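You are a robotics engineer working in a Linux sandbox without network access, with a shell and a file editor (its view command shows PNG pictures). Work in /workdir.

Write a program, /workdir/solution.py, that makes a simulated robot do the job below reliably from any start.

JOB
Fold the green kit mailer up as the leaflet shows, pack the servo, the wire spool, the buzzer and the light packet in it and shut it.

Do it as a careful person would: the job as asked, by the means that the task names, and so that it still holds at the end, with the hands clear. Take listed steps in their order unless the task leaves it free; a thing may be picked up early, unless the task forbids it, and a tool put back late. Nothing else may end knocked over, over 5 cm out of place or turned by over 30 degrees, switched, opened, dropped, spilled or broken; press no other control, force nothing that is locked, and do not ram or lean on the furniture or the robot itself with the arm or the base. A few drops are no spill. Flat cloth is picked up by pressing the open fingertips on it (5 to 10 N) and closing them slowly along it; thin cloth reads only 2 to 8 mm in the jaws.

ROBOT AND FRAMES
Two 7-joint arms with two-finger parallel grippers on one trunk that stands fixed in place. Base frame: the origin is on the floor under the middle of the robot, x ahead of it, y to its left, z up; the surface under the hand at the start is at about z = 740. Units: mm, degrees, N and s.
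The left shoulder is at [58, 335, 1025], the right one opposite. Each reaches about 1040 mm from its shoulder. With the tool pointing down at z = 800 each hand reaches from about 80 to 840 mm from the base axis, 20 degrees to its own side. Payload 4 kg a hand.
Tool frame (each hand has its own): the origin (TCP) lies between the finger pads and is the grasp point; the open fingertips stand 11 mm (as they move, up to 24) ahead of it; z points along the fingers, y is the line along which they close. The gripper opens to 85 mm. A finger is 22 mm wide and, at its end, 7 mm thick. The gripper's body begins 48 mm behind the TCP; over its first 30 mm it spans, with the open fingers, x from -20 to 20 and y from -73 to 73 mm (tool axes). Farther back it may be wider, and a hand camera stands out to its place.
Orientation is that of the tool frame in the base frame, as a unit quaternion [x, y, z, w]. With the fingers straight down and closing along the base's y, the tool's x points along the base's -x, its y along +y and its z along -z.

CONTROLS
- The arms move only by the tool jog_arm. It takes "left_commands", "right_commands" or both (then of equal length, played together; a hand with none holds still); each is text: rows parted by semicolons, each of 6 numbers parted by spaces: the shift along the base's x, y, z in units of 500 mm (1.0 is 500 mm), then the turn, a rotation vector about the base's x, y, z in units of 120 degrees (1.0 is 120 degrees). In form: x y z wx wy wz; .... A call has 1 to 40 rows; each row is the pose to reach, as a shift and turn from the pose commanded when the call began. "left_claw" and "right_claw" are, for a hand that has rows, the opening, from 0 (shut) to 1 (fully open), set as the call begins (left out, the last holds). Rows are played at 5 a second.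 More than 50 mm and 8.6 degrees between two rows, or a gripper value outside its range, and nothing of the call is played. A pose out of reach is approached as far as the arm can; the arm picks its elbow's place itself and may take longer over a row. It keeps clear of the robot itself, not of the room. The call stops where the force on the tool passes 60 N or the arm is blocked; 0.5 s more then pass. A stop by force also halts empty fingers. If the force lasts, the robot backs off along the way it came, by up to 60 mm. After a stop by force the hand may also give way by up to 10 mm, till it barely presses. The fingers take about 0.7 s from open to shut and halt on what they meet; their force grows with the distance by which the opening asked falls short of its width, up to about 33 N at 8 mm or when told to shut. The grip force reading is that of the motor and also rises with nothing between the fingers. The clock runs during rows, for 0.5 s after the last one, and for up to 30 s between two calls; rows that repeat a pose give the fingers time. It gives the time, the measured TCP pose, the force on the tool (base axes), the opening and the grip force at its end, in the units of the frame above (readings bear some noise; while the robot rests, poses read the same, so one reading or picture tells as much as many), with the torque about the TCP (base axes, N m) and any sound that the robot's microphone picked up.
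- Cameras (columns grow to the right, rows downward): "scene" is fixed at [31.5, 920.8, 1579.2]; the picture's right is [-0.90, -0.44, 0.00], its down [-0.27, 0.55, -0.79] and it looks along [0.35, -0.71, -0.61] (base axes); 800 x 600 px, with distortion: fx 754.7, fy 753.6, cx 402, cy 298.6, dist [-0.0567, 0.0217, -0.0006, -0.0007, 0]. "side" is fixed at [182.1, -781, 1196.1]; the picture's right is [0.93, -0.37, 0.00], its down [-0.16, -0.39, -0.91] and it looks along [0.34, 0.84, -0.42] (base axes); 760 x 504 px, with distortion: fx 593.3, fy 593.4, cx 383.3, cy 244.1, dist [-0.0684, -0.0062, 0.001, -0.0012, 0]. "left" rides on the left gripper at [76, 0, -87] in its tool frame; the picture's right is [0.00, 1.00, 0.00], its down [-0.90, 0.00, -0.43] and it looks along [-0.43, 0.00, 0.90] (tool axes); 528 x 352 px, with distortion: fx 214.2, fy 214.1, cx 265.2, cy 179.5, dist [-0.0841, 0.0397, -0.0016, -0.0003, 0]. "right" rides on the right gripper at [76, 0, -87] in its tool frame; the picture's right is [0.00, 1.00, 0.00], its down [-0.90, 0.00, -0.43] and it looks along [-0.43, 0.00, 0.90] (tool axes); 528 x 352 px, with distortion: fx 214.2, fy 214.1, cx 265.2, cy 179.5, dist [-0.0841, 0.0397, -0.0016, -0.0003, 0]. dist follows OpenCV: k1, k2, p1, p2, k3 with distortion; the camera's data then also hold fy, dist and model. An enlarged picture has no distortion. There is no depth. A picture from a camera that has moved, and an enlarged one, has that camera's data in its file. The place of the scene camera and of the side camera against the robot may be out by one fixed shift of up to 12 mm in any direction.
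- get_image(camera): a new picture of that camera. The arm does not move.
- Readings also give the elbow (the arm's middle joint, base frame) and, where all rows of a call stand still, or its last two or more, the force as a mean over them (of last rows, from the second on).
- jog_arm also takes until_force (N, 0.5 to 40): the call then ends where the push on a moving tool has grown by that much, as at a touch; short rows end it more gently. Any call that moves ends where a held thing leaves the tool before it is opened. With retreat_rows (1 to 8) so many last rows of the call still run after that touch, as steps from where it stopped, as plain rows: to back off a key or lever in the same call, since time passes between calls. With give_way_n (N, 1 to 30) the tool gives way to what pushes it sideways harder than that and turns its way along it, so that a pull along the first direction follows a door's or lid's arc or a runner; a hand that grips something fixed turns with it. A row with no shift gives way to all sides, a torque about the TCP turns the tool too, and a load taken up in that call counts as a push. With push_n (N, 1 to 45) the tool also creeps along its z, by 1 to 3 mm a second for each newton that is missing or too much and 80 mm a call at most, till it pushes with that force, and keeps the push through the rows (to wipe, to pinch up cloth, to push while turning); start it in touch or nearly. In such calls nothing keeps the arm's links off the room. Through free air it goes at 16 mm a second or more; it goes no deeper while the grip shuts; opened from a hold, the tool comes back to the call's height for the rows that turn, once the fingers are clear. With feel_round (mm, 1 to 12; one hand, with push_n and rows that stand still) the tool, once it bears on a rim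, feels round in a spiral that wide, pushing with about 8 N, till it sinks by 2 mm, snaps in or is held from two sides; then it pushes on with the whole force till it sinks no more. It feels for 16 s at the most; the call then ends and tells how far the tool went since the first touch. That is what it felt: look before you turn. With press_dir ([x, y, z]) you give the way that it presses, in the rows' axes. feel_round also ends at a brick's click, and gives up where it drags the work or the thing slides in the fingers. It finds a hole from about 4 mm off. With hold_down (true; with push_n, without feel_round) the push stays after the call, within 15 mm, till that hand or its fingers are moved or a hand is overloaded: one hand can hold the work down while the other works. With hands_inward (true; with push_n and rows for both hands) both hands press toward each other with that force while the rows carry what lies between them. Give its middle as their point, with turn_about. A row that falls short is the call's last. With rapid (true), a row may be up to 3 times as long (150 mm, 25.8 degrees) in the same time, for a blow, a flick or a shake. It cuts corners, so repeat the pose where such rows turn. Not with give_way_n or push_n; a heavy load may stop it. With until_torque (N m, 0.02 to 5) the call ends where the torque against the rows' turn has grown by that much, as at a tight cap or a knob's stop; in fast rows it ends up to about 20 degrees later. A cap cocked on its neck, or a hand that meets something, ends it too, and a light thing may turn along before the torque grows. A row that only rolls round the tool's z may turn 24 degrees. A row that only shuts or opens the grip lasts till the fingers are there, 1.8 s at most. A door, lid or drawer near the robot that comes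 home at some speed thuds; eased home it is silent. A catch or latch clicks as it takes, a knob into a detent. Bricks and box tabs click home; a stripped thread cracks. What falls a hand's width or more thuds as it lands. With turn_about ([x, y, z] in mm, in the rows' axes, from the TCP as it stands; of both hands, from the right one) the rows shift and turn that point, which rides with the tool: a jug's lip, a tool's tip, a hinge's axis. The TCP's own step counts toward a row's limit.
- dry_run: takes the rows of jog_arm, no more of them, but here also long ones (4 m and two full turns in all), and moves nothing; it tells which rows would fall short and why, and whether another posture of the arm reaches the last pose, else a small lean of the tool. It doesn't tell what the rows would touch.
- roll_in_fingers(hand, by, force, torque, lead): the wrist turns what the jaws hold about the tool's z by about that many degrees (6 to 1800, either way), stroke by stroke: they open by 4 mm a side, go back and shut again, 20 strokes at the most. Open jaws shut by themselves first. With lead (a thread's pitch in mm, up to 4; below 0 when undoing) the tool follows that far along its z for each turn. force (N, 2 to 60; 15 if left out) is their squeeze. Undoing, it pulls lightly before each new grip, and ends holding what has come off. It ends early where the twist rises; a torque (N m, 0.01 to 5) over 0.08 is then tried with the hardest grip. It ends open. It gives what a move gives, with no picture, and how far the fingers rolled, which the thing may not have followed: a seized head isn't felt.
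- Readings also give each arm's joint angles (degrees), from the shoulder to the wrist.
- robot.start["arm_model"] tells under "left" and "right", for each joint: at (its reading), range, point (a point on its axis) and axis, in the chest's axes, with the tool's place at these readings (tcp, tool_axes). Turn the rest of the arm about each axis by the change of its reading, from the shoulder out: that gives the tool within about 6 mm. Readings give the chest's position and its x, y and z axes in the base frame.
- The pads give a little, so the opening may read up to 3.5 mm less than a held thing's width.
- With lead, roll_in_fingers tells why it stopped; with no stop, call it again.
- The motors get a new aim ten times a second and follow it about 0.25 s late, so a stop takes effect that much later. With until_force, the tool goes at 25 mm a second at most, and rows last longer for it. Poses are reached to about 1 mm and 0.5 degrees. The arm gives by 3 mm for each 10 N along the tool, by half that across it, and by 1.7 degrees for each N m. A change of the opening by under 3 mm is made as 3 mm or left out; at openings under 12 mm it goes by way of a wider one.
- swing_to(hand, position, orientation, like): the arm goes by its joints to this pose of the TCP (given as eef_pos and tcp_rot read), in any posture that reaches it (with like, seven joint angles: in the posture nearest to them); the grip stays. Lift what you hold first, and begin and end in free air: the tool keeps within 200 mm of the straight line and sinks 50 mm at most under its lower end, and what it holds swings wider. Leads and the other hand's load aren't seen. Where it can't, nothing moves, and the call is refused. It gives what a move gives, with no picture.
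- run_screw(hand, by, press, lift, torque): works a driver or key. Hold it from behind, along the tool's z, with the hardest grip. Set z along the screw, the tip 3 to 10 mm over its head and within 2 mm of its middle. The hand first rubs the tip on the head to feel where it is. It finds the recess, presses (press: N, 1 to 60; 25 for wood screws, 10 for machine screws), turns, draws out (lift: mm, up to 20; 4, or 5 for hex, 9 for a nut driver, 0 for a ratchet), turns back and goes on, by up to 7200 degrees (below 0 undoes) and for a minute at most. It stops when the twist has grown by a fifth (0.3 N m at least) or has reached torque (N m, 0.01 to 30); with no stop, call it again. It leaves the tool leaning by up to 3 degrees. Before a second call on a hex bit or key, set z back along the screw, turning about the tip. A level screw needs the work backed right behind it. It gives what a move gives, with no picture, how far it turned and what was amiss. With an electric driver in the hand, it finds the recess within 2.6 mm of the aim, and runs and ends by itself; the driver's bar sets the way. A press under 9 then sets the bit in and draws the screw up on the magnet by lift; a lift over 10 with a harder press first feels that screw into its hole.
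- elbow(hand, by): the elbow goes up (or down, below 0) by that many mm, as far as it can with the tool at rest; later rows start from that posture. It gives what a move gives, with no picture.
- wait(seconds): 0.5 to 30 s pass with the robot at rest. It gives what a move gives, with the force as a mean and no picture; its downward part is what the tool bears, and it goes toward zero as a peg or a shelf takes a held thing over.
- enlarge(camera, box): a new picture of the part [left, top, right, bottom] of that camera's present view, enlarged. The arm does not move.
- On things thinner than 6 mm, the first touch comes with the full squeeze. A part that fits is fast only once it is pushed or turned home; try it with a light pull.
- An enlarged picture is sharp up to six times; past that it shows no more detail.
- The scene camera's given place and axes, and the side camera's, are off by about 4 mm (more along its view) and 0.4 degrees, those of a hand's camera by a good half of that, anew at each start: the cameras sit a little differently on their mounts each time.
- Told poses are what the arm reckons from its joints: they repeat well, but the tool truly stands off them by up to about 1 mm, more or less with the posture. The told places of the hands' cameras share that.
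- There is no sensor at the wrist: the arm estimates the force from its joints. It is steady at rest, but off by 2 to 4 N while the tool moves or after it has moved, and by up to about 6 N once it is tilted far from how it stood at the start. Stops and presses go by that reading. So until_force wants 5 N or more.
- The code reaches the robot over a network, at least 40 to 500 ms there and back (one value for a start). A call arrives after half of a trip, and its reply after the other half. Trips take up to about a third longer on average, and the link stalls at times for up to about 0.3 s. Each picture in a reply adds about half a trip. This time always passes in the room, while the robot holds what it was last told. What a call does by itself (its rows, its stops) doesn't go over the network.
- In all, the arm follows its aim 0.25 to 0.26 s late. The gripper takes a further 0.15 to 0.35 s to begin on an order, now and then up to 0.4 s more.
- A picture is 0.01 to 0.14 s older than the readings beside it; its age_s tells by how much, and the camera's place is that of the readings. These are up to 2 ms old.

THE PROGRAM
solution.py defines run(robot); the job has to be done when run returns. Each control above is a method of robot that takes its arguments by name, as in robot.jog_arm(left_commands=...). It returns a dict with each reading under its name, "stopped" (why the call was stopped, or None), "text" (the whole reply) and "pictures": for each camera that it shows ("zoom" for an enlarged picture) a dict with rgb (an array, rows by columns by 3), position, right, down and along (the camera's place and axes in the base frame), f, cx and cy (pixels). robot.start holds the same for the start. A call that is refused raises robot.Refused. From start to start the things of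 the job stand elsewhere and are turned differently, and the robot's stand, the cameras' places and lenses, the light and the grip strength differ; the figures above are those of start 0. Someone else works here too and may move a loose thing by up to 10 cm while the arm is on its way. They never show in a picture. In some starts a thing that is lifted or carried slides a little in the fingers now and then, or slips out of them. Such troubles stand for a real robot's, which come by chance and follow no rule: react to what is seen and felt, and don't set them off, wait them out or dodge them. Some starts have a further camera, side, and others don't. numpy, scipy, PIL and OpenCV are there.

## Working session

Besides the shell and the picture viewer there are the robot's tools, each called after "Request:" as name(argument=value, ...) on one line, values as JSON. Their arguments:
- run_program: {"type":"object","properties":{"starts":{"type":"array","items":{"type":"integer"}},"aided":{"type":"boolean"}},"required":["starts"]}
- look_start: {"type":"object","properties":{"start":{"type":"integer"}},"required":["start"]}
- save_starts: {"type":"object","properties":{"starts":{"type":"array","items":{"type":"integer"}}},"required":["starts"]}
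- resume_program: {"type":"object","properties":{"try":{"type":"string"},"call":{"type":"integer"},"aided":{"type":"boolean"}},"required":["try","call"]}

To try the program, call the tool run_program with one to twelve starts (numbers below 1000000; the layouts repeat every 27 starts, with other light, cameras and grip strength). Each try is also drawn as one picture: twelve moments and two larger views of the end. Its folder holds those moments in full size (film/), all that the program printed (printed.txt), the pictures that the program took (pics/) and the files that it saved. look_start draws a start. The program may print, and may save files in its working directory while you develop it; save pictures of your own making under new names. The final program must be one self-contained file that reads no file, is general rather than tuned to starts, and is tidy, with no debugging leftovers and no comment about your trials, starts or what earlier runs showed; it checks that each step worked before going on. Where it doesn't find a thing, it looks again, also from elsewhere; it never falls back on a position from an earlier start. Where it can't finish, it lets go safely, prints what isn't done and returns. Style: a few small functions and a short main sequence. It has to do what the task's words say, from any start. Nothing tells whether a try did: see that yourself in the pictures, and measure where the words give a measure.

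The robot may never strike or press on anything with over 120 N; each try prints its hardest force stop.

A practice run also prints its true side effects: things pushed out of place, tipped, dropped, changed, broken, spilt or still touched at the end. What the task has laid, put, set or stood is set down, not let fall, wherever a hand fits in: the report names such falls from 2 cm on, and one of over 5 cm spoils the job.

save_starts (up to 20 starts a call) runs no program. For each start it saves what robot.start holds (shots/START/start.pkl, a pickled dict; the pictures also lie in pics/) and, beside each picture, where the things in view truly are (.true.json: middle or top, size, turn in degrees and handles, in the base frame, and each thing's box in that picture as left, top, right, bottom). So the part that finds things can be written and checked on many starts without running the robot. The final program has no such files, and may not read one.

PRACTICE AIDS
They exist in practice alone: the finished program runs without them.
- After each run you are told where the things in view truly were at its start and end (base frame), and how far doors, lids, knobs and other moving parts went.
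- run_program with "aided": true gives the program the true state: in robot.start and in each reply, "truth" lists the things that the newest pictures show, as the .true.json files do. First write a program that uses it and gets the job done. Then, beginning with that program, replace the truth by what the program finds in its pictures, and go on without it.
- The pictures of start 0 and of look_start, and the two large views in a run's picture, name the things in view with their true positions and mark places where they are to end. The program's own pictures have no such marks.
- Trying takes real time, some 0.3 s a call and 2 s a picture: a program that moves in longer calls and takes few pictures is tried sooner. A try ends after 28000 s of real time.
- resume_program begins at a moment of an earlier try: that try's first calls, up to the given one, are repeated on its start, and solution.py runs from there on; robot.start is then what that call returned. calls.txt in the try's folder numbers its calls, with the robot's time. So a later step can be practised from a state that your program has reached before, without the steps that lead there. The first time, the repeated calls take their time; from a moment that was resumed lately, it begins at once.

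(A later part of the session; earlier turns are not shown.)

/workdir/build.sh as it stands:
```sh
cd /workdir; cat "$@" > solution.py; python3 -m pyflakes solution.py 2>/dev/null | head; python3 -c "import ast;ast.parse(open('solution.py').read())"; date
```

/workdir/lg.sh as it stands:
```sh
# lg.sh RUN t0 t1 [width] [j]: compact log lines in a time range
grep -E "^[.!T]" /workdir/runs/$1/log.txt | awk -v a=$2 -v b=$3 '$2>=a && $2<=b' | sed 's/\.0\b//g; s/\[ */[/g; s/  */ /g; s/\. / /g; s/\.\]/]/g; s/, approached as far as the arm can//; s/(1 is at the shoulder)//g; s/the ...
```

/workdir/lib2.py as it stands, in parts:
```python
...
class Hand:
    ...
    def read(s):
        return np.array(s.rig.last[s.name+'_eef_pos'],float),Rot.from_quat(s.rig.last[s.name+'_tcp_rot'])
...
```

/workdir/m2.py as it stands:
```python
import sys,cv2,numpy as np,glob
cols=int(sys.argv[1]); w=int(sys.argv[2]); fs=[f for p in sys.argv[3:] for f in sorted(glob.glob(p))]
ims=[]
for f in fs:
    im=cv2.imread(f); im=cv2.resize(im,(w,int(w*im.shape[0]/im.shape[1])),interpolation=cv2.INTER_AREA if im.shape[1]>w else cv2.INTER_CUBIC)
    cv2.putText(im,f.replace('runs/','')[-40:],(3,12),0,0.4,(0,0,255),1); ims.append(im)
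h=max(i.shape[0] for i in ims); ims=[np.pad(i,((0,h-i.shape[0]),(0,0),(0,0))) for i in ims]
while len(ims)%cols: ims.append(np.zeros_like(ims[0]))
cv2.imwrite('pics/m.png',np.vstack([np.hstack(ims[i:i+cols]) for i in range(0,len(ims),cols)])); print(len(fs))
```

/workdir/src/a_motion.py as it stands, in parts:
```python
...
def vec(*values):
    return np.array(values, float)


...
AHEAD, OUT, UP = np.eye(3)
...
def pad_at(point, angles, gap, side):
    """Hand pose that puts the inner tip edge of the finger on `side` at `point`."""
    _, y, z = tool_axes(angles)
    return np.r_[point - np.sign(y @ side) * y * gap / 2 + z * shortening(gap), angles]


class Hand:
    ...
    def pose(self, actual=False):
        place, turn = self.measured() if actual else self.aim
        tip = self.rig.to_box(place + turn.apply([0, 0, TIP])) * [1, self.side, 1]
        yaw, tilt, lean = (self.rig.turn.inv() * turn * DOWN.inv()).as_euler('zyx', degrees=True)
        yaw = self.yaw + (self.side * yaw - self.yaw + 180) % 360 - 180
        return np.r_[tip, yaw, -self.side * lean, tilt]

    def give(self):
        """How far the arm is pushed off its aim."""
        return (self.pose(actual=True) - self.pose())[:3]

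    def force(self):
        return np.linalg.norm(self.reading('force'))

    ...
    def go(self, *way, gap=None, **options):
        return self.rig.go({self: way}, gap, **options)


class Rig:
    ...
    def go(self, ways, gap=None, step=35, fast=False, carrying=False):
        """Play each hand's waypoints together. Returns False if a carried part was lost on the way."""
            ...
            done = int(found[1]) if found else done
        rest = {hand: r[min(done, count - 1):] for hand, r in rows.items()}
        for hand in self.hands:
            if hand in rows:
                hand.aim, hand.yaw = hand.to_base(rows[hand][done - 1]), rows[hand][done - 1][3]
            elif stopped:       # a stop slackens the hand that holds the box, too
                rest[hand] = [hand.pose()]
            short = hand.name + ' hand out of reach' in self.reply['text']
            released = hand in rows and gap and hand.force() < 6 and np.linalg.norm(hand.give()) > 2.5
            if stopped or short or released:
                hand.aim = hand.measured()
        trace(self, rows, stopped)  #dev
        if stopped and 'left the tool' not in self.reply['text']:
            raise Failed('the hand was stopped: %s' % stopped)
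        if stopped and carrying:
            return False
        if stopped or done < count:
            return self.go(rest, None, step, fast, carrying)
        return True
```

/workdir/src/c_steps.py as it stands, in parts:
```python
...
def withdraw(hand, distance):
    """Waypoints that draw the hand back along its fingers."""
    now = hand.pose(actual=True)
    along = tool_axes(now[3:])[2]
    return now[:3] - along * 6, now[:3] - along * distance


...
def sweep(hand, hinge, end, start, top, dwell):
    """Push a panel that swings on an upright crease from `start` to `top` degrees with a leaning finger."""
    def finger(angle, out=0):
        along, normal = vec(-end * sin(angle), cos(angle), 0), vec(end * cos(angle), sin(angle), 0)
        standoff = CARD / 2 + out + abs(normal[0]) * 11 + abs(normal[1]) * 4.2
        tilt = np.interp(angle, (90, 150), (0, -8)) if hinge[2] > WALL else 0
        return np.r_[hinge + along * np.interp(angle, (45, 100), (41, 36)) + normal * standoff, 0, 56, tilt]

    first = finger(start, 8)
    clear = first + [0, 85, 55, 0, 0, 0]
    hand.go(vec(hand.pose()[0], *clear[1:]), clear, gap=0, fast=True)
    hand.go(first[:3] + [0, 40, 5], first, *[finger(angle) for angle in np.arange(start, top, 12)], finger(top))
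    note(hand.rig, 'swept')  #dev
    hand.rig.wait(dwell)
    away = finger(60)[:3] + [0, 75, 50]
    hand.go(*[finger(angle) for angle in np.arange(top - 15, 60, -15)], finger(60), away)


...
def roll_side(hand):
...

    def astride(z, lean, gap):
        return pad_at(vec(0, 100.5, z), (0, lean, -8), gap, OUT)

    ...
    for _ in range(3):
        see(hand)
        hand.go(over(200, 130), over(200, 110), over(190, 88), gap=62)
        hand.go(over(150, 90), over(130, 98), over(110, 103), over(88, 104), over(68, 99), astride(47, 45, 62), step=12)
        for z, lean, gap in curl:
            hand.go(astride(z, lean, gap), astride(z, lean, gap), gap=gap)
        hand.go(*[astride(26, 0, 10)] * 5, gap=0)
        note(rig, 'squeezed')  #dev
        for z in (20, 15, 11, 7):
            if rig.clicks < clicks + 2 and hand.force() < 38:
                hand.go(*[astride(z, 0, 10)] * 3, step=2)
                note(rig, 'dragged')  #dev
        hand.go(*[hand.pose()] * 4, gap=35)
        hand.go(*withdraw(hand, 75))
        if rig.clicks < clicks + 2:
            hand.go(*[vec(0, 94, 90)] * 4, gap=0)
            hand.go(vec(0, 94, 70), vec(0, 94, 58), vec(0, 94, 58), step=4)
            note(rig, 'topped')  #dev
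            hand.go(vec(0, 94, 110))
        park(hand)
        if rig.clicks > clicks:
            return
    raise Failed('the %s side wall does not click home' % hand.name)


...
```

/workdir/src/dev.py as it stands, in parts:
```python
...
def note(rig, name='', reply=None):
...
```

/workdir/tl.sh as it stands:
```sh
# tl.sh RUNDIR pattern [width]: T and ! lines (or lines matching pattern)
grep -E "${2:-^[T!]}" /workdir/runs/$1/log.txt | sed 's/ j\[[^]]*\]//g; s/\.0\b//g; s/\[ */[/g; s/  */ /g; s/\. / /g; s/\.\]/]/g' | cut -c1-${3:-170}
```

View /workdir/pics/m.png

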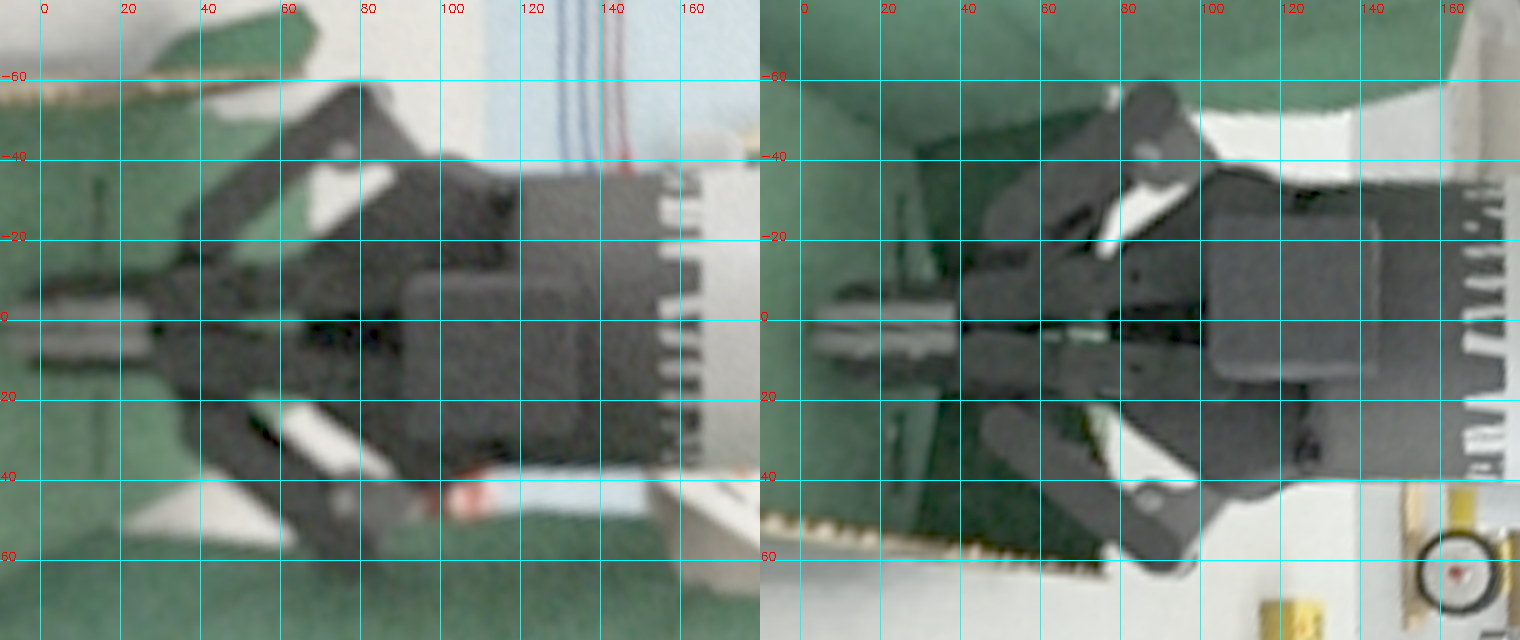

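```bash
cd /workdir; cat > ed.py <<'E'
class Src:
    def __init__(s,f): s.f=f; s.c=open(f).read()
    def sub(s,old,new):
        assert s.c.count(old)==1,(s.c.count(old),old); s.c=s.c.replace(old,new); s.save()
    def block(s,start,end,new):
        i=s.c.index(start); j=s.c.index(end,i+1) if end else len(s.c); s.c=s.c[:i]+new+s.c[j:]; s.save()
    def save(s): open(s.f,'w').write(s.c)
E
python3 - <<'E'
from ed import Src
a=Src('src/a_motion.py')
a.sub('''            released = hand in rows and gap and hand.force() < 6 and np.linalg.norm(hand.give()) > 2.5
            if stopped or short or released:
''','''            astray = fast and hand in rows and hand.force() < 6 and np.linalg.norm(hand.give()) > 4
            if stopped or short or astray:
''')
c=Src('src/c_steps.py')
c.sub('''    clear = first + [0, 85, 55, 0, 0, 0]
''','''    behind = first + [end * 28, 25, 5, 0, 0, 0]
    clear = behind + [0, 60, 50, 0, 0, 0]
''')
c.sub("hand.go(first[:3] + [0, 40, 5], first,","hand.go(behind, first,")
c.sub('''    def astride(z, lean, gap):
        return pad_at(vec(0, 100.5, z), (0, lean, -8), gap, OUT)''','''    def astride(z, lean, gap, tilt=-8):
        return pad_at(vec(0, 100.5, z), (0, lean, tilt), gap, OUT)''')
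c.block("        for z in (20, 15, 11, 7):","        hand.go(*withdraw(hand, 75))",'''        hand.go(astride(11, 0, 10), step=3)
        for _ in range(4):
            if rig.clicks < clicks + 2:
                hand.go(*[astride(10, 0, 10, tilt) for tilt in (-11, -14, -11, -8, -5, -2, -5, -8)])
                note(rig, 'dragged')  #dev
        hand.go(astride(25, 0, 10), step=5)
        hand.go(*[hand.pose()] * 4, gap=35)
''')
c.sub("hand.go(vec(0, 94, 70), vec(0, 94, 58), vec(0, 94, 58), step=4)","hand.go(vec(0, 94, 70), *[vec(0, 94, 58)] * 3, step=4)")
E
./build.sh src/a_motion.py src/c_steps.py src/dev.py src/aided.py; python3 fake.py 24 2>&1 | tail -1
```

```text
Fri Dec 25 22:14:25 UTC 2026
798.2000000000004 306
```

Request:
run_program(starts=[0,7,1,23], aided=true)

```text
start 0: the program ran to its end; ended at 769 s after 295 calls; force stops 0; side effects: none; picture: runs/044_start0/film.png
truly, at the start (base frame, mm): green kit mailer middle [407.0, 42.0, 741.0], turned -91.0 degrees; servo middle [498.0, 348.0, 749.0], turned 148.0 degrees; green kit mailer inside top [411.0, 42.0, 743.0], turned -91.0 degrees; wire spool middle [597.0, 232.0, 750.0], turned 51.0 degrees; buzzer middle [467.0, -369.0, 748.0], turned 72.0 degrees; light packet middle [706.0, -250.0, 749.0], turned -162.0 degrees; green kit mailer right back ear middle [492.0, -79.0, 741.0], turned to 0.0 degrees (shut 90.0, open 0.0); green kit mailer left back ear middle [496.0, 161.0, 741.0], turned to 0.0 degrees (shut 90.0, open 0.0); green kit mailer left inner wall middle [411.0, 242.0, 741.0], turned to 0.0 degrees (shut 90.0, open 0.0); green kit mailer right inner wall middle [404.0, -157.0, 741.0], turned to 0.0 degrees (shut 90.0, open 0.0); green kit mailer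 left lid wing middle [584.0, 150.0, 741.0], turned to 0.0 degrees (shut 90.0, open 0.0); green kit mailer right wall top middle [404.0, -122.0, 741.0], turned to 0.0 degrees (shut 90.0, open 0.0); green kit mailer right lid wing middle [580.0, -71.0, 741.0], turned to 0.0 degrees (shut 90.0, open 0.0); green kit mailer left wall top middle [410.0, 207.0, 741.0], turned to 0.0 degrees (shut 90.0, open 0.0); green kit mailer right outer wall middle [405.0, -88.0, 741.0], turned to -0.0 degrees (shut 90.0, open 0.0); green kit mailer left outer wall middle [410.0, 172.0, 741.0], turned to -0.0 degrees (shut 90.0, open 0.0)
truly, at the end (base frame, mm): green kit mailer middle [456.0, -5.0, 741.0], turned -87.0 degrees; servo middle [482.0, -39.0, 752.0], turned 94.0 degrees; green kit mailer inside top [460.0, -5.0, 743.0], turned -87.0 degrees; wire spool middle [479.0, 24.0, 753.0], turned 54.0 degrees; buzzer middle [431.0, 40.0, 751.0], turned 75.0 degrees; light packet middle [435.0, -28.0, 752.0], turned -87.0 degrees; green kit mailer left wall top middle [451.0, 90.0, 805.0], turned to 88.0 degrees (shut 90.0, open 0.0); green kit mailer right wall top middle [460.0, -101.0, 805.0], turned to 81.4 degrees (shut 90.0, open 0.0); green kit mailer left lid wing middle [449.0, 81.0, 817.0], turned to 91.2 degrees (shut 90.0, open 0.0); green kit mailer right lid wing middle [456.0, -91.0, 817.0], turned to 92.7 degrees (shut 90.0, open 0.0); green kit mailer left outer wall middle [451.0, 93.0, 773.0], turned to 89.6 degrees (shut 90.0, open 0.0); green kit mailer right outer wall middle [460.0, -104.0, 773.0], turned to 89.6 degrees (shut 90.0, open 0.0); green kit mailer right front ear middle [429.0, -102.0, 771.0], turned to 89.5 degrees (shut 90.0, open 0.0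); green kit mailer left front ear middle [420.0, 88.0, 771.0], turned to 89.5 degrees (shut 90.0, open 0.0); green kit mailer right inner wall middle [460.0, -97.0, 775.0], turned to 97.9 degrees (shut 90.0, open 0.0); green kit mailer left inner wall middle [452.0, 86.0, 774.0], turned to 91.3 degrees (shut 90.0, open 0.0)
truly, parts that move: green kit mailer right back ear turns from 90 (shut) to 0 (open) degrees: 0 at the start, -70.4 to 146.1 on the way, 89.5 at the end; green kit mailer left back ear turns from 90 (shut) to 0 (open) degrees: 0 at the start, -70.4 to 146.2 on the way, 89.5 at the end; green kit mailer left inner wall turns from 90 (shut) to 0 (open) degrees: 0 at the start, 0 to 110.1 on the way, 91.3 at the end; green kit mailer right inner wall turns from 90 (shut) to 0 (open) degrees: 0 at the start, 0 to 104.5 on the way, 97.9 at the end; green kit mailer left lid wing turns from 90 (shut) to 0 (open) degrees: 0 at the start, 0 to 158.8 on the way, 91.2 at the end; green kit mailer right wall top turns from 90 (shut) to 0 (open) degrees: 0 at the start, -0.5 to 96.8 on the way, 81.4 at the end; green kit mailer right lid wing turns from 90 (shut) to 0 (open) degrees: 0 at the start, -0.2 to 160.2 on the way, 92.7 at the end; green kit mailer left wall top turns from 90 (shut) to 0 (open) degrees: 0 at the start, -0.6 to 99 on the way, 88 at the end

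start 7: the program ran to its end; ended at 734 s after 326 calls; force stops 0; side effects: none; picture: runs/044_start7/film.png
truly, at the start (base frame, mm): green kit mailer middle [362.0, 75.0, 741.0], turned -94.0 degrees; servo middle [482.0, 383.0, 749.0], turned -99.0 degrees; green kit mailer inside top [366.0, 74.0, 743.0], turned -94.0 degrees; wire spool middle [525.0, 263.0, 750.0], turned 125.0 degrees; buzzer middle [394.0, -276.0, 748.0], turned -99.0 degrees; light packet middle [525.0, -252.0, 749.0], turned 5.0 degrees; green kit mailer right lid wing middle [529.0, -46.0, 741.0], turned to 0.0 degrees (shut 90.0, open 0.0); green kit mailer right back ear middle [441.0, -51.0, 741.0], turned to 0.0 degrees (shut 90.0, open 0.0); green kit mailer right inner wall middle [349.0, -124.0, 741.0], turned to 0.0 degrees (shut 90.0, open 0.0); green kit mailer right wall top middle [351.0, -90.0, 741.0], turned to 0.0 degrees (shut 90.0, open 0.0); green kit mailer right outer wall middle [354.0, -55.0, 741.0], turned to -0.0 degrees (shut 90.0, open 0.0); green kit mailer left lid wing middle [543.0, 174.0, 741.0], turned to 0.0 degrees (shut 90.0, open 0.0); green kit mailer left inner wall middle [374.0, 273.0, 741.0], turned to 0.0 degrees (shut 90.0, open 0.0); green kit mailer left back ear middle [456.0, 189.0, 741.0], turned to 0.0 degrees (shut 90.0, open 0.0); green kit mailer lid middle [536.0, 64.0, 741.0], turned to -0.0 degrees (shut 90.0, open 0.0); green kit mailer left wall top middle [372.0, 239.0, 741.0], turned to 0.0 degrees (shut 90.0, open 0.0)
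truly, at the end (base frame, mm): green kit mailer middle [454.0, -8.0, 741.0], turned -89.0 degrees; servo middle [479.0, -42.0, 752.0], turned -91.0 degrees; green kit mailer inside top [458.0, -8.0, 743.0], turned -89.0 degrees; wire spool middle [478.0, 21.0, 753.0], turned 125.0 degrees; buzzer middle [434.0, 38.0, 751.0], turned -97.0 degrees; light packet middle [433.0, -30.0, 752.0], turned 90.0 degrees; green kit mailer right wall top middle [455.0, -103.0, 805.0], turned to 81.1 degrees (shut 90.0, open 0.0); green kit mailer left wall top middle [453.0, 87.0, 805.0], turned to 84.3 degrees (shut 90.0, open 0.0); green kit mailer right lid wing middle [452.0, -94.0, 817.0], turned to 92.7 degrees (shut 90.0, open 0.0); green kit mailer left lid wing middle [450.0, 78.0, 817.0], turned to 91.2 degrees (shut 90.0, open 0.0); green kit mailer right outer wall middle [455.0, -107.0, 773.0], turned to 89.6 degrees (shut 90.0, open 0.0); green kit mailer left outer wall middle [453.0, 90.0, 773.0], turned to 89.6 degrees (shut 90.0, open 0.0); green kit mailer right front ear middle [424.0, -104.0, 771.0], turned to 89.5 degrees (shut 90.0, open 0.0); green kit mailer right inner wall middle [455.0, -100.0, 775.0], turned to 98.2 degrees (shut 90.0, open 0.0); green kit mailer left inner wall middle [453.0, 83.0, 774.0], turned to 95.0 degrees (shut 90.0, open 0.0); green kit mailer left front ear middle [422.0, 87.0, 771.0], turned to 89.5 degrees (shut 90.0, open 0.0)
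truly, parts that move: green kit mailer right lid wing turns from 90 (shut) to 0 (open) degrees: 0 at the start, -0.9 to 160.4 on the way, 92.7 at the end; green kit mailer right back ear turns from 90 (shut) to 0 (open) degrees: 0 at the start, -70.7 to 145.4 on the way, 89.5 at the end; green kit mailer right inner wall turns from 90 (shut) to 0 (open) degrees: 0 at the start, 0 to 109.8 on the way, 98.2 at the end; green kit mailer right wall top turns from 90 (shut) to 0 (open) degrees: 0 at the start, -0.3 to 91.3 on the way, 81.1 at the end; green kit mailer right outer wall turns from 90 (shut) to 0 (open) degrees: -0 at the start, -0.1 to 90.4 on the way, 89.6 at the end; green kit mailer left lid wing turns from 90 (shut) to 0 (open) degrees: 0 at the start, 0 to 158.3 on the way, 91.2 at the end; green kit mailer left inner wall turns from 90 (shut) to 0 (open) degrees: 0 at the start, 0 to 99.7 on the way, 95 at the end; green kit mailer left back ear turns from 90 (shut) to 0 (open) degrees: 0 at the start, -70.7 to 144.2 on the way, 89.5 at the end

start 1: the program crashed; ended at 231 s after 94 calls; force stops 1, the hardest at 60 N; side effects: kit mailer right inner is still touched; kit mailer left inner is still touched; picture: runs/044_start1/film.png
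truly, at the start (base frame, mm): green kit mailer middle [321.0, -24.0, 741.0], turned -64.0 degrees; servo middle [312.0, 317.0, 749.0], turned 172.0 degrees; green kit mailer inside top [325.0, -22.0, 743.0], turned -64.0 degrees; wire spool middle [492.0, 276.0, 750.0], turned -35.0 degrees; buzzer middle [459.0, -379.0, 748.0], turned -138.0 degrees; light packet middle [334.0, -411.0, 749.0], turned 178.0 degrees; green kit mailer tuck flap middle [553.0, 87.0, 741.0], turned to -0.0 degrees (shut 90.0, open 0.0); green kit mailer lid middle [479.0, 51.0, 741.0], turned to -0.0 degrees (shut 90.0, open 0.0); green kit mailer left lid wing middle [431.0, 151.0, 741.0], turned to 0.0 degrees (shut 90.0, open 0.0); green kit mailer right inner wall middle [407.0, -204.0, 741.0], turned to 0.0 degrees (shut 90.0, open 0.0); green kit mailer right wall top middle [393.0, -173.0, 741.0], turned to 0.0 degrees (shut 90.0, open 0.0); green kit mailer right lid wing middle [527.0, -48.0, 741.0], turned to 0.0 degrees (shut 90.0, open 0.0); green kit mailer back wall middle [401.0, 14.0, 741.0], turned to -0.0 degrees (shut 90.0, open 0.0); green kit mailer left back ear middle [348.0, 121.0, 741.0], turned to 0.0 degrees (shut 90.0, open 0.0); green kit mailer right outer wall middle [377.0, -141.0, 741.0], turned to -0.0 degrees (shut 90.0, open 0.0); leaflet middle [751.0, -74.0, 873.0], turned -96.0 degrees
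truly, at the end (base frame, mm): green kit mailer middle [339.0, 0.0, 742.0], turned -91.0 degrees; servo middle [480.0, 440.0, 749.0], turned 90.0 degrees; green kit mailer inside top [343.0, 0.0, 743.0], turned -91.0 degrees; wire spool middle [571.0, 355.0, 750.0], turned -38.0 degrees; buzzer middle [459.0, -379.0, 748.0], turned -138.0 degrees; light packet middle [334.0, -411.0, 749.0], turned 178.0 degrees; green kit mailer right inner wall middle [334.0, -199.0, 741.0], turned to 0.2 degrees (shut 90.0, open 0.0); green kit mailer left inner wall middle [343.0, 199.0, 742.0], turned to 0.2 degrees (shut 90.0, open 0.0); green kit mailer left wall top middle [343.0, 164.0, 742.0], turned to -0.2 degrees (shut 90.0, open 0.0); green kit mailer right wall top middle [334.0, -165.0, 742.0], turned to -0.2 degrees (shut 90.0, open 0.0); green kit mailer left outer wall middle [342.0, 130.0, 742.0], turned to 0.0 degrees (shut 90.0, open 0.0); green kit mailer right outer wall middle [335.0, -130.0, 742.0], turned to 0.0 degrees (shut 90.0, open 0.0); green kit mailer left front ear middle [267.0, 119.0, 769.0], turned to -27.1 degrees (shut 90.0, open 0.0); green kit mailer right front ear middle [262.0, -116.0, 769.0], turned to -27.1 degrees (shut 90.0, open 0.0); green kit mailer right back ear middle [405.0, -117.0, 773.0], turned to -37.1 degrees (shut 90.0, open 0.0); green kit mailer left back ear middle [411.0, 113.0, 773.0], turned to -37.1 degrees (shut 90.0, open 0.0)
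truly, parts that move: green kit mailer tuck flap turns from 90 (shut) to 0 (open) degrees: -0 at the start, -0 to -0 on the way, -0 at the end; green kit mailer lid turns from 90 (shut) to 0 (open) degrees: -0 at the start, -13.9 to 24.9 on the way, 0.2 at the end; green kit mailer left lid wing turns from 90 (shut) to 0 (open) degrees: 0 at the start, 0 to 0 on the way, 0 at the end; green kit mailer right inner wall turns from 90 (shut) to 0 (open) degrees: 0 at the start, 0 to 0.3 on the way, 0.2 at the end; green kit mailer right wall top turns from 90 (shut) to 0 (open) degrees: 0 at the start, -0.3 to 0.8 on the way, -0.2 at the end; green kit mailer right lid wing turns from 90 (shut) to 0 (open) degrees: 0 at the start, -0.5 to 7.6 on the way, 0 at the end; green kit mailer back wall turns from 90 (shut) to 0 (open) degrees: -0 at the start, -0 to 160.7 on the way, 95.6 at the end; green kit mailer left back ear turns from 90 (shut) to 0 (open) degrees: 0 at the start, -72.7 to 0.1 on the way, -37.1 at the end
Traceback (most recent call last):
  File "solution.py", line 783, in run
    if rig.place[0]<430: slide(rig,450,0,-5,195); see(rig.left)
                         ~~~~~^^^^^^^^^^^^^^^^^^
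  File "solution.py", line 285, in slide
    rig.go({hand: [finger(hand, part) for part in (*parts, 1)] for hand in hands})
    ~~~~~~^^^^^^^^^^^^^^^^^^^^^^^^^^^^^^^^^^^^^^^^^^^^^^^^^^^^^^^^^^^^^^^^^^^^^^^^
  File "solution.py", line 193, in go
    raise Failed('the hand was stopped: %s' % stopped)
<run_path>.Failed: the hand was stopped: stopped in row 3 (right hand): the force on the tool passed its limit at 60 N (the readings are from after the stop); the commanded pose is now the measured one

start 23: the program ran to its end; ended at 827 s after 314 calls; force stops 0; side effects: none; picture: runs/044_start23/film.png
truly, at the start (base frame, mm): green kit mailer middle [318.0, -18.0, 741.0], turned -111.0 degrees; servo middle [575.0, 197.0, 749.0], turned -4.0 degrees; green kit mailer inside top [321.0, -20.0, 743.0], turned -111.0 degrees; wire spool middle [296.0, 299.0, 750.0], turned -121.0 degrees; buzzer middle [328.0, -304.0, 748.0], turned 166.0 degrees; light packet middle [446.0, -396.0, 749.0], turned -147.0 degrees; green kit mailer left back ear middle [442.0, 62.0, 741.0], turned to 0.0 degrees (shut 90.0, open 0.0); green kit mailer left inner wall middle [391.0, 167.0, 741.0], turned to 0.0 degrees (shut 90.0, open 0.0); green kit mailer left lid wing middle [521.0, 20.0, 741.0], turned to 0.0 degrees (shut 90.0, open 0.0); green kit mailer left wall top middle [378.0, 135.0, 741.0], turned to 0.0 degrees (shut 90.0, open 0.0); green kit mailer right lid wing middle [440.0, -185.0, 741.0], turned to 0.0 degrees (shut 90.0, open 0.0); green kit mailer left outer wall middle [365.0, 103.0, 741.0], turned to -0.0 degrees (shut 90.0, open 0.0); green kit mailer right back ear middle [354.0, -161.0, 741.0], turned to 0.0 degrees (shut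 90.0, open 0.0); green kit mailer tuck flap middle [557.0, -112.0, 741.0], turned to -0.0 degrees (shut 90.0, open 0.0); green kit mailer back wall middle [400.0, -50.0, 741.0], turned to -0.0 degrees (shut 90.0, open 0.0); green kit mailer lid middle [480.0, -82.0, 741.0], turned to -0.0 degrees (shut 90.0, open 0.0)
truly, at the end (base frame, mm): green kit mailer middle [449.0, -7.0, 741.0], turned -89.0 degrees; servo middle [472.0, -41.0, 752.0], turned -92.0 degrees; green kit mailer inside top [453.0, -7.0, 743.0], turned -89.0 degrees; wire spool middle [474.0, 21.0, 753.0], turned -119.0 degrees; buzzer middle [427.0, 39.0, 751.0], turned 170.0 degrees; light packet middle [425.0, -30.0, 752.0], turned -90.0 degrees; green kit mailer right wall top middle [450.0, -102.0, 805.0], turned to 84.3 degrees (shut 90.0, open 0.0); green kit mailer right lid wing middle [446.0, -93.0, 817.0], turned to 92.5 degrees (shut 90.0, open 0.0); green kit mailer left wall top middle [448.0, 88.0, 804.0], turned to 93.8 degrees (shut 90.0, open 0.0); green kit mailer left lid wing middle [445.0, 79.0, 817.0], turned to 92.7 degrees (shut 90.0, open 0.0); green kit mailer right outer wall middle [450.0, -106.0, 773.0], turned to 89.6 degrees (shut 90.0, open 0.0); green kit mailer left outer wall middle [448.0, 91.0, 773.0], turned to 89.6 degrees (shut 90.0, open 0.0); green kit mailer right front ear middle [419.0, -103.0, 771.0], turned to 89.5 degrees (shut 90.0, open 0.0); green kit mailer right inner wall middle [450.0, -99.0, 774.0], turned to 95.0 degrees (shut 90.0, open 0.0); green kit mailer left front ear middle [417.0, 88.0, 771.0], turned to 89.5 degrees (shut 90.0, open 0.0); green kit mailer left inner wall middle [448.0, 84.0, 773.0], turned to 85.6 degrees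 (shut 90.0, open 0.0)
truly, parts that move: green kit mailer left back ear turns from 90 (shut) to 0 (open) degrees: 0 at the start, -71.4 to 147 on the way, 89.5 at the end; green kit mailer left inner wall turns from 90 (shut) to 0 (open) degrees: 0 at the start, 0 to 99.4 on the way, 85.6 at the end; green kit mailer left lid wing turns from 90 (shut) to 0 (open) degrees: 0 at the start, 0 to 159.3 on the way, 92.7 at the end; green kit mailer left wall top turns from 90 (shut) to 0 (open) degrees: 0 at the start, -0.5 to 98.9 on the way, 93.8 at the end; green kit mailer right lid wing turns from 90 (shut) to 0 (open) degrees: 0 at the start, 0 to 160.7 on the way, 92.5 at the end; green kit mailer left outer wall turns from 90 (shut) to 0 (open) degrees: -0 at the start, -0.1 to 90.4 on the way, 89.6 at the end; green kit mailer right back ear turns from 90 (shut) to 0 (open) degrees: 0 at the start, -71.4 to 144.1 on the way, 89.5 at the end; green kit mailer tuck flap turns from 90 (shut) to 0 (open) degrees: -0 at the start, -0.6 to 96.8 on the way, 41.7 at the end
```

```bash
cd /workdir; ./lg.sh 044_start7 668 740 150; for s in 0 7 23; do echo == $s; grep -E "click|topped|dragged" runs/044_start$s/log.txt | sed 's/ j\[[^]]*\]//g' | cut -c1-100; done; python3 m2.py 3 500 $(ls runs/044_start7/s*peek.png | tail -4) $(ls runs/044_start7/s*see_?.png | tail -2)
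```

```text
 668 travel l -16.2 162.4 93.4 -0 30 0 F[0 0 -1] e[-1.2 0.1 -0.7] g85
 670 press l -14.5 122 30.8 -1 32 -0 F[-1 7 23] e[0.5 -1.8 10.3] g86
T 670 see_r : box 452 -7 yaw 0; LOW 90; LWT 84; LFE 90; LIW 96; LBE 90; LLW 91; FW 90; BW 89; RLW 93
 676 crease_flap r 67.2 19.9 257.6 90 -0 3 F[-1 0 -1] e[0.3 -0.1 -1 ] g45
 677 crease_flap r 63.6 20.2 194 90 -0 3 F[-1 -1 -1] e[-0.2 0.2 -0.7] g45
 679 crease_flap r 63.9 20.2 194.8 90 -0 3 F[-2 0 3] e[0.2 0.2 0.1] g3
 682 crease_flap r 71.5 19.6 180 89 1 -62 F[-1 -4 4] e[-1.1 -0.4 1.6] g3
T 682 creased : box 453 -7 yaw 0; TF 78; LOW 90; LWT 84; LFE 90; LIW 96; LBE 90; L -13; RLW 93; LLW 91; FW 90
 684 crease_flap r 55.3 19.1 190.6 90 -0 -38 F[0 -2 2] e[-0.5 -0.9 0.8] g3
 687 crease_flap r 15.6 19.4 240.2 90 -0 -0 F[-1 -2 -1] e[-0.8 -0.6 -0 ] g45
 692 park r -9.3 255.2 159.6 -0 35 -0 F[0 -2 -4] e[0.7 0.2 -0.4] g45
T 692 peek : box 453 -8 yaw 0; LOW 90; LWT 84; LFE 90; LIW 95; LBE 90; LLW 91; FW 90; BW 89; RLW 93
T 692 see_r : box 453 -8 yaw 0; LOW 90; LWT 84; LFE 90; LIW 95; LBE 90; LLW 91; FW 90; BW 89; RLW 93
 698 shut_lid r 78.7 20.5 248.3 90 -0 14 F[-2 0 0] e[-0.6 0.5 -0.4] g50
 699 shut_lid r 71.9 20.6 191.8 90 -0 14 F[-1 0 0] e[0.4 0.6 -0.6] g50
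 701 shut_lid r 29.4 20.4 175.8 90 0 7 F[0 0 1] e[-0.2 0.4 -0.7] g50
T 701 shutting : box 453 -8 yaw 0; TF 46; LOW 90; LWT 84; LFE 90; LIW 95; LBE 90; LLW 91; L 16; RLW 93; FW 90
 702 shut_lid r 13.1 20.2 158.2 90 -0 0 F[-3 1 6] e[-1.1 0.2 1.8] g50
T 702 shutting : box 453 -8 yaw 0; TF 72; LOW 90; LWT 84; LFE 90; LIW 95; LBE 90; L 24; LLW 91; RLW 93; RWT 81
 704 shut_lid r -12.3 20 126.8 90 -0 -11 F[-5 1 5] e[-2.8 -0 0.2] g51
T 704 shutting : box 453 -8 yaw 0; TF 92; LOW 90; LWT 84; LFE 90; LIW 95; L 45; LLW 91; LBE 90; RLW 93; RWT 81
 705 shut_lid r -20.8 20.2 105.7 90 -0 -14 F[-5 0 3] e[-4 0.2 0.1] g51
T 705 shutting : box 453 -8 yaw 0; TF 95; LOW 90; LWT 84; LFE 90; LIW 95; L 58; LLW 91; LBE 90; RLW 93; RWT 81
 706 shut_lid r -23.7 20.2 94.9 90 -0 -15 F[-6 0 2] e[-3.9 0.2 -0.4] g51
T 706 shutting : box 454 -8 yaw 1; TF 95; LOW 90; LWT 84; LFE 90; LIW 95; L 65; LLW 91; LBE 90; RLW 93; FW 90
 707 shut_lid r -25.9 20.7 88 90 -0 -15 F[-6 0 2] e[-3.9 0.7 -0.3] g51
T 707 shutting : box 454 -8 yaw 1; TF 92; LOW 90; LWT 84; LFE 90; L 69; LIW 95; LLW 91; LBE 90; FW 90; RLW 93
 708 shut_lid r -28.1 20.8 80.6 90 -0 -15 F[-6 1 2] e[-4.5 0.8 -0.5] g51
T 708 shutting : box 454 -8 yaw 1; TF 88; LOW 90; LWT 84; L 73; LFE 90; LIW 95; LLW 91; LBE 90; FW 90; RLW 93
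T 708 peek : box 454 -8 yaw 1; TF 88; LOW 90; LWT 84; L 73; LFE 90; LIW 95; LLW 91; LBE 90; FW 90; RLW 93
 710 shut_lid r -41.8 19.9 81 90 -0 -0 F[1 -1 0] e[0.8 -0.1 -0.2] g50
T 710 entered : box 454 -8 yaw 1; LOW 90; TF 51; LWT 84; LFE 90; LIW 95; LLW 91; L 74; LBE 90; FW 90; RLW 93
 712 shut_lid r -49.4 20.4 64.1 90 -0 -1 F[1 2 12] e[2.8 0.4 6.2] g51
T 712 pressed : box 454 -8 yaw 1; LOW 90; LWT 84; TF 38; LFE 90; LIW 95; LLW 91; L 87; FW 90; LBE 90; RWT 81
T 712 peek : box 454 -8 yaw 1; LOW 90; LWT 84; TF 38; LFE 90; LIW 95; LLW 91; FW 90; L 87; LBE 90; RWT 81
 722 shut_lid r -51.5 21.1 153.7 90 -0 0 F[0 -2 -1] e[-0.2 0.8 -0.1] g50
 727 park r -9.3 255.4 159.5 -0 35 -0 F[-2 -2 -2] e[0.7 0.4 -0.5] g50
 728 let_go l -27.5 181 120.2 -0 32 -7 F[0 1 0] e[-0.4 0.8 0.2] g85
 730 park l -10.7 255.4 160.3 0 35 0 F[1 0 0] e[-0.7 0.4 0.3] g85
T 734 peek : box 454 -8 yaw 1; RWT 81; LWT 84; RLW 93; LLW 91; ROW 90; LOW 90; RFE 90; RIW 98; LIW 95; LFE 90
T 734 see_l : box 454 -8 yaw 1; RWT 81; LWT 84; RLW 93; LLW 91; ROW 90; LOW 90; RFE 90; RIW 98; LIW 95; LFE 90
T 734 see_r : box 454 -8 yaw 1; RWT 81; LWT 84; RLW 93; LLW 91; ROW 90; LOW 90; RFE 90; RIW 98; LIW 95; LFE 90
== 0
! 195 raise_back l -2.1 209.2 45.8 271 8 -0 F[0 0 1] e[0. 0. 0.] g60 stopped in row 3 (left hand): t
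T 424 dragged : box 455 -3 yaw 0; RIW 104; ROW 90; RWT 76; RFE 90; RBE 90; LFE 83; LBE 84; LOW 44; F
! 427 roll_side r 1.9 97.1 20.5 0 -0 -8 F[-1  5 23] e[ 1.9  1.6 10.6] g9 heard: click, click
T 427 dragged : box 455 -3 yaw 0; RIW 100; ROW 90; RWT 80; RFE 90; RBE 90; LFE 83; LBE 84; LOW 44; F
! 485 roll_side l 1.2 96.9 22.9 0 -0 -8 F[-3  6 29] e[ 1.2  1.4 13. ] g9 heard: click, click
T 485 dragged : box 456 0 yaw 0; LIW 100; LOW 90; LWT 81; LFE 90; LBE 90; RIW 99; ROW 90; RFE 90; RW
== 7
! 228 raise_back l -1.0 209.9 45.2 271 8 0 F[ 0  1 -2] e[0. 0. 0.] g59 stopped in row 3 (left hand):
! 433 roll_side r 1.2 96.6 22.7 0 -0 -8 F[-4  5 27] e[ 1.1  1.1 12.8] g9 heard: click, click
T 433 dragged : box 455 -2 yaw 0; RIW 99; ROW 90; RWT 81; RFE 90; RBE 90; LFE 83; LBE 83; LOW 43; FW
! 482 roll_side l -0.1 93.7 28.6 0 1 -8 F[0 2 3] e[0. 0. 0.] g18 stopped in row 3 (left hand): the h
! 486 roll_side l 1.3 97.1 23.3 -0 -1 -8 F[-5  9 32] e[ 1.3  1.6 13.4] g9 heard: click, click
T 486 dragged : box 456 0 yaw 0; LIW 100; LOW 90; LWT 81; LFE 90; RIW 98; LBE 90; ROW 90; RFE 90; RW
== 23
! 252 raise_back l -3.3 209.9 44.5 271 8 0 F[2 1 1] e[0. 0. 0.] g60 stopped in row 3 (left hand): th
! 479 roll_side r 0.8 97.3 24.5 -0 -0 -9 F[-6  5 29] e[ 0.8  1.8 13.6] g10 heard: click, click
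! 538 roll_side l 1.8 97.2 15.6 0 -1 -8 F[ 0  5 11] e[1.7 1.7 4.7] g9 heard: click, click
6
```

View /workdir/pics/m.png

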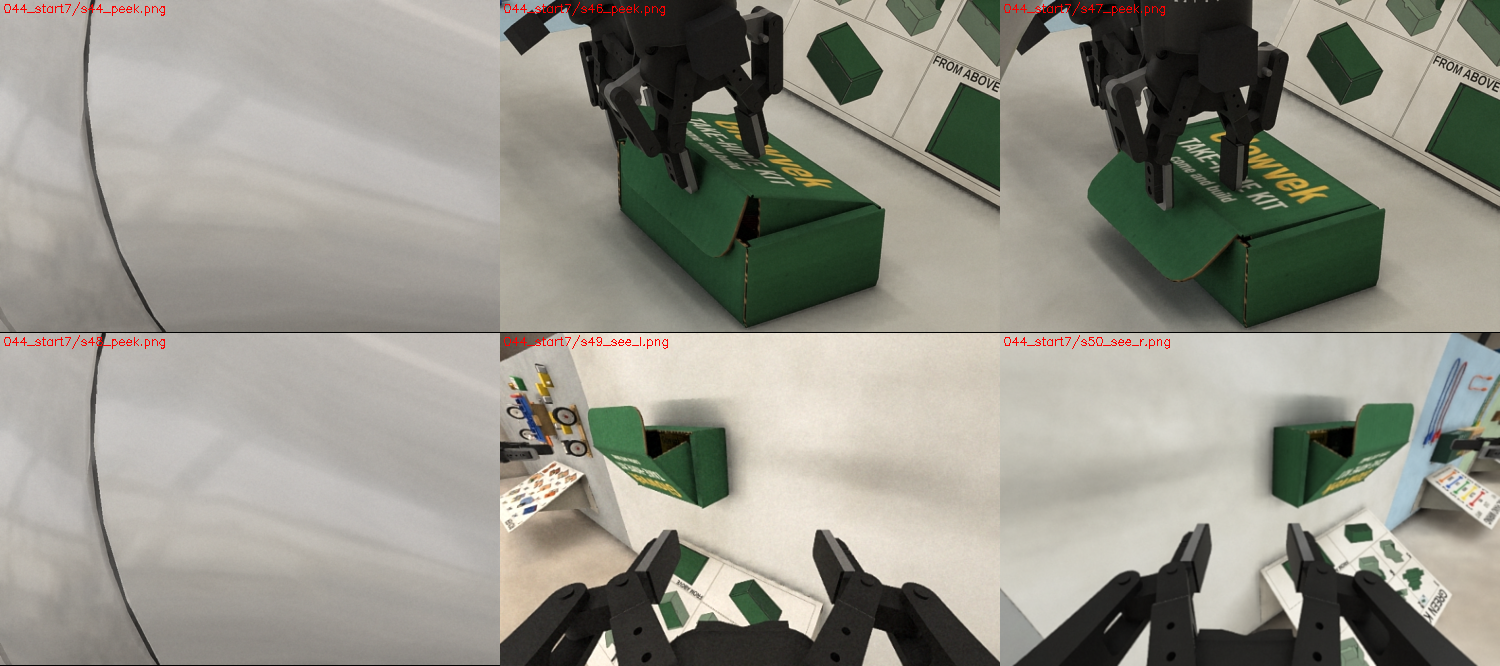

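```bash
cd /workdir; ./lg.sh 044_start1 215 240 260 j; for s in 0 7 23; do grep slide runs/044_start$s/log.txt | sed 's/ j\[[^]]*\]//g; s/\.0\b//g; s/\[ */[/g; s/  */ /g' | cut -c1-150| grep -E "F\[[^]]* [0-9][0-9]\]"; done; awk '$2>690 && $2<699' runs/044_start7/calls.txt
```

```text
! 215 raise_back l -3 209.4 45.2 271 8 -0 F[0 0 0] e[0 0 0] g60 j[15 24 0 136 -23 20 -84] stopped in row 3 (left hand): the held thing left the tool; 
 217 raise_back l -2.1 217.8 106.2 271 8 -0 F[-1 1 0] e[0.6 0.2 0.5] g60 j[18 13 5 132 -16 34 -90] r 120 260.9 80.1 180 0 24 F[1 -1 -1] e[0 0.9 0.1] g0 j[-1 44 -13 88 4 72 -13]
 226 park l -10.4 254.9 160.7 -0 35 0 F[0 1 2] e[-0.4 -0.1 0.7] g60 j[-77 42 -80 128 8 44 175] r -10.4 256 159.7 0 35 0 F[0 -1 -1] e[-0.4 1 -0.3] g0 j[-81 47 -87 131 17 44 163]
T 226 see_l : box 328 -1 yaw -1; RFE -27; LFE -27; LBE -37
 228 slide l -4.7 195.3 30.3 -0 -0 -0 F[1 2 0] e[0.3 0.3 0.3] g0 j[-5 35 -43 132 51 31 102] r -5.2 195.4 30.1 0 -0 -0 F[0 -1 -1] e[-0.2 0.4 0.1] g0 j[-6 35 -44 133 52 31 98]
 230 slide l -5.3 195.1 2.4 -0 -0 -0 F[0 2 21] e[-0.3 0.1 6.4] g0 j[1 38 -36 133 58 26 95] r -5.3 195.6 2.3 0 -0 -0 F[0 2 18] e[-0.3 0.6 6.3] g0 j[0 38 -37 135 61 25 90]
! 231 slide l 3.8 194.7 2.9 -0 0 0 F[0 1 4] e[0 0 0] g0 j[-1 39 -38 131 56 28 98] r 2.8 194.5 2.9 0 -0 0 F[0 -1 -1] e[0 0 0] g0 j[-1 39 -38 133 59 27 93] stopped in row 3 (right hand): the force on the tool passed its limit at 60 N (the readings are from after
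. 7 slide l 0 149.1 2.7 0 -0 -0 F[-2 1 18] e[0. -0.9 6.7] g0 r 0.5 150.6 2.3 0 -0 -0 F[-2 3 17] e[0.5 0.6 6.3] g0
. 9 slide l 8.6 104.2 2.5 1 -0 0 F[-1 8 18] e[1.4 3.6 6.5] g0 r 13.4 193.8 2.5 -1 0 -0 F[-1 -6 14] e[0. -5.6 6.5] g0
. 209 slide l -4.8 194.5 2.4 0 0 -0 F[-1 1 18] e[0.2 -0.5 6.4] g0 r -5.1 194.8 2.7 0 -0 -0 F[-3 1 16] e[-0.1 -0.2 6.7] g0
. 211 slide l 29.8 195.7 2.8 -0 0 0 F[-7 -1 18] e[-1.8 -1.7 6.8] g0 r 29.1 191.9 2.5 0 -0 0 F[-7 0 16] e[-2.5 -0.7 6.5] g0
. 69 slide l 0.8 149.7 2.4 0 0 -0 F[-1 1 16] e[0.8 -0.3 6.4] g0 r 0.3 150.5 2.5 0 -0 -0 F[-2 4 17] e[0.3 0.5 6.5] g0
. 71 slide l 0.8 64 2.5 5 -0 -0 F[-1 6 17] e[1.3 2.4 6.5] g0 r 24.6 232 2.4 -5 1 -0 F[-3 -7 16] e[0.5 -5.4 6.4] g0
. 242 slide l -6 195.1 2.4 0 0 0 F[-2 1 17] e[-1. 0.1 6.4] g0 r -5.7 195.3 2.4 0 -0 -0 F[-4 -1 16] e[-0.7 0.3 6.4] g0
. 245 slide l 94.8 193 2.6 -1 -0 0 F[-8 0 15] e[-2.2 -1.6 6.6] g0 r 86.1 195.2 2.5 1 -0 0 F[-9 1 16] e[-2.8 -0.2 6.5] g0
. 85 slide l 0.5 150.2 2.6 0 0 -0 F[0 3 17] e[0.5 0.2 6.6] g0 r -0.1 150.1 2.9 0 0 -0 F[1 2 23] e[-0.1 0.1 6.9] g0
. 88 slide l -58 158.7 2.5 25 0 -1 F[7 3 15] e[4.7 -0.3 6.5] g0 r 59.4 116.5 3 -25 0 0 F[-8 8 22] e[-3.6 3.1 7. ] g0
. 268 slide l -4.5 194.5 2.4 0 0 -0 F[1 2 22] e[0.5 -0.5 6.4] g0 r -5.5 195.7 2.8 -0 0 -0 F[-1 3 23] e[-0.5 0.7 6.8] g0
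. 271 slide l 138.4 194.3 2.6 -0 0 0 F[-5 1 16] e[-1.8 -1.9 6.6] g0 r 137.1 193 3.1 -0 0 0 F[-8 -1 16] e[-3.1 -0.9 7.1] g0
302 692.3 s jog_arm
303 692.4 s enlarge
304 692.6 s get_image
305 698.0 s jog_arm
```

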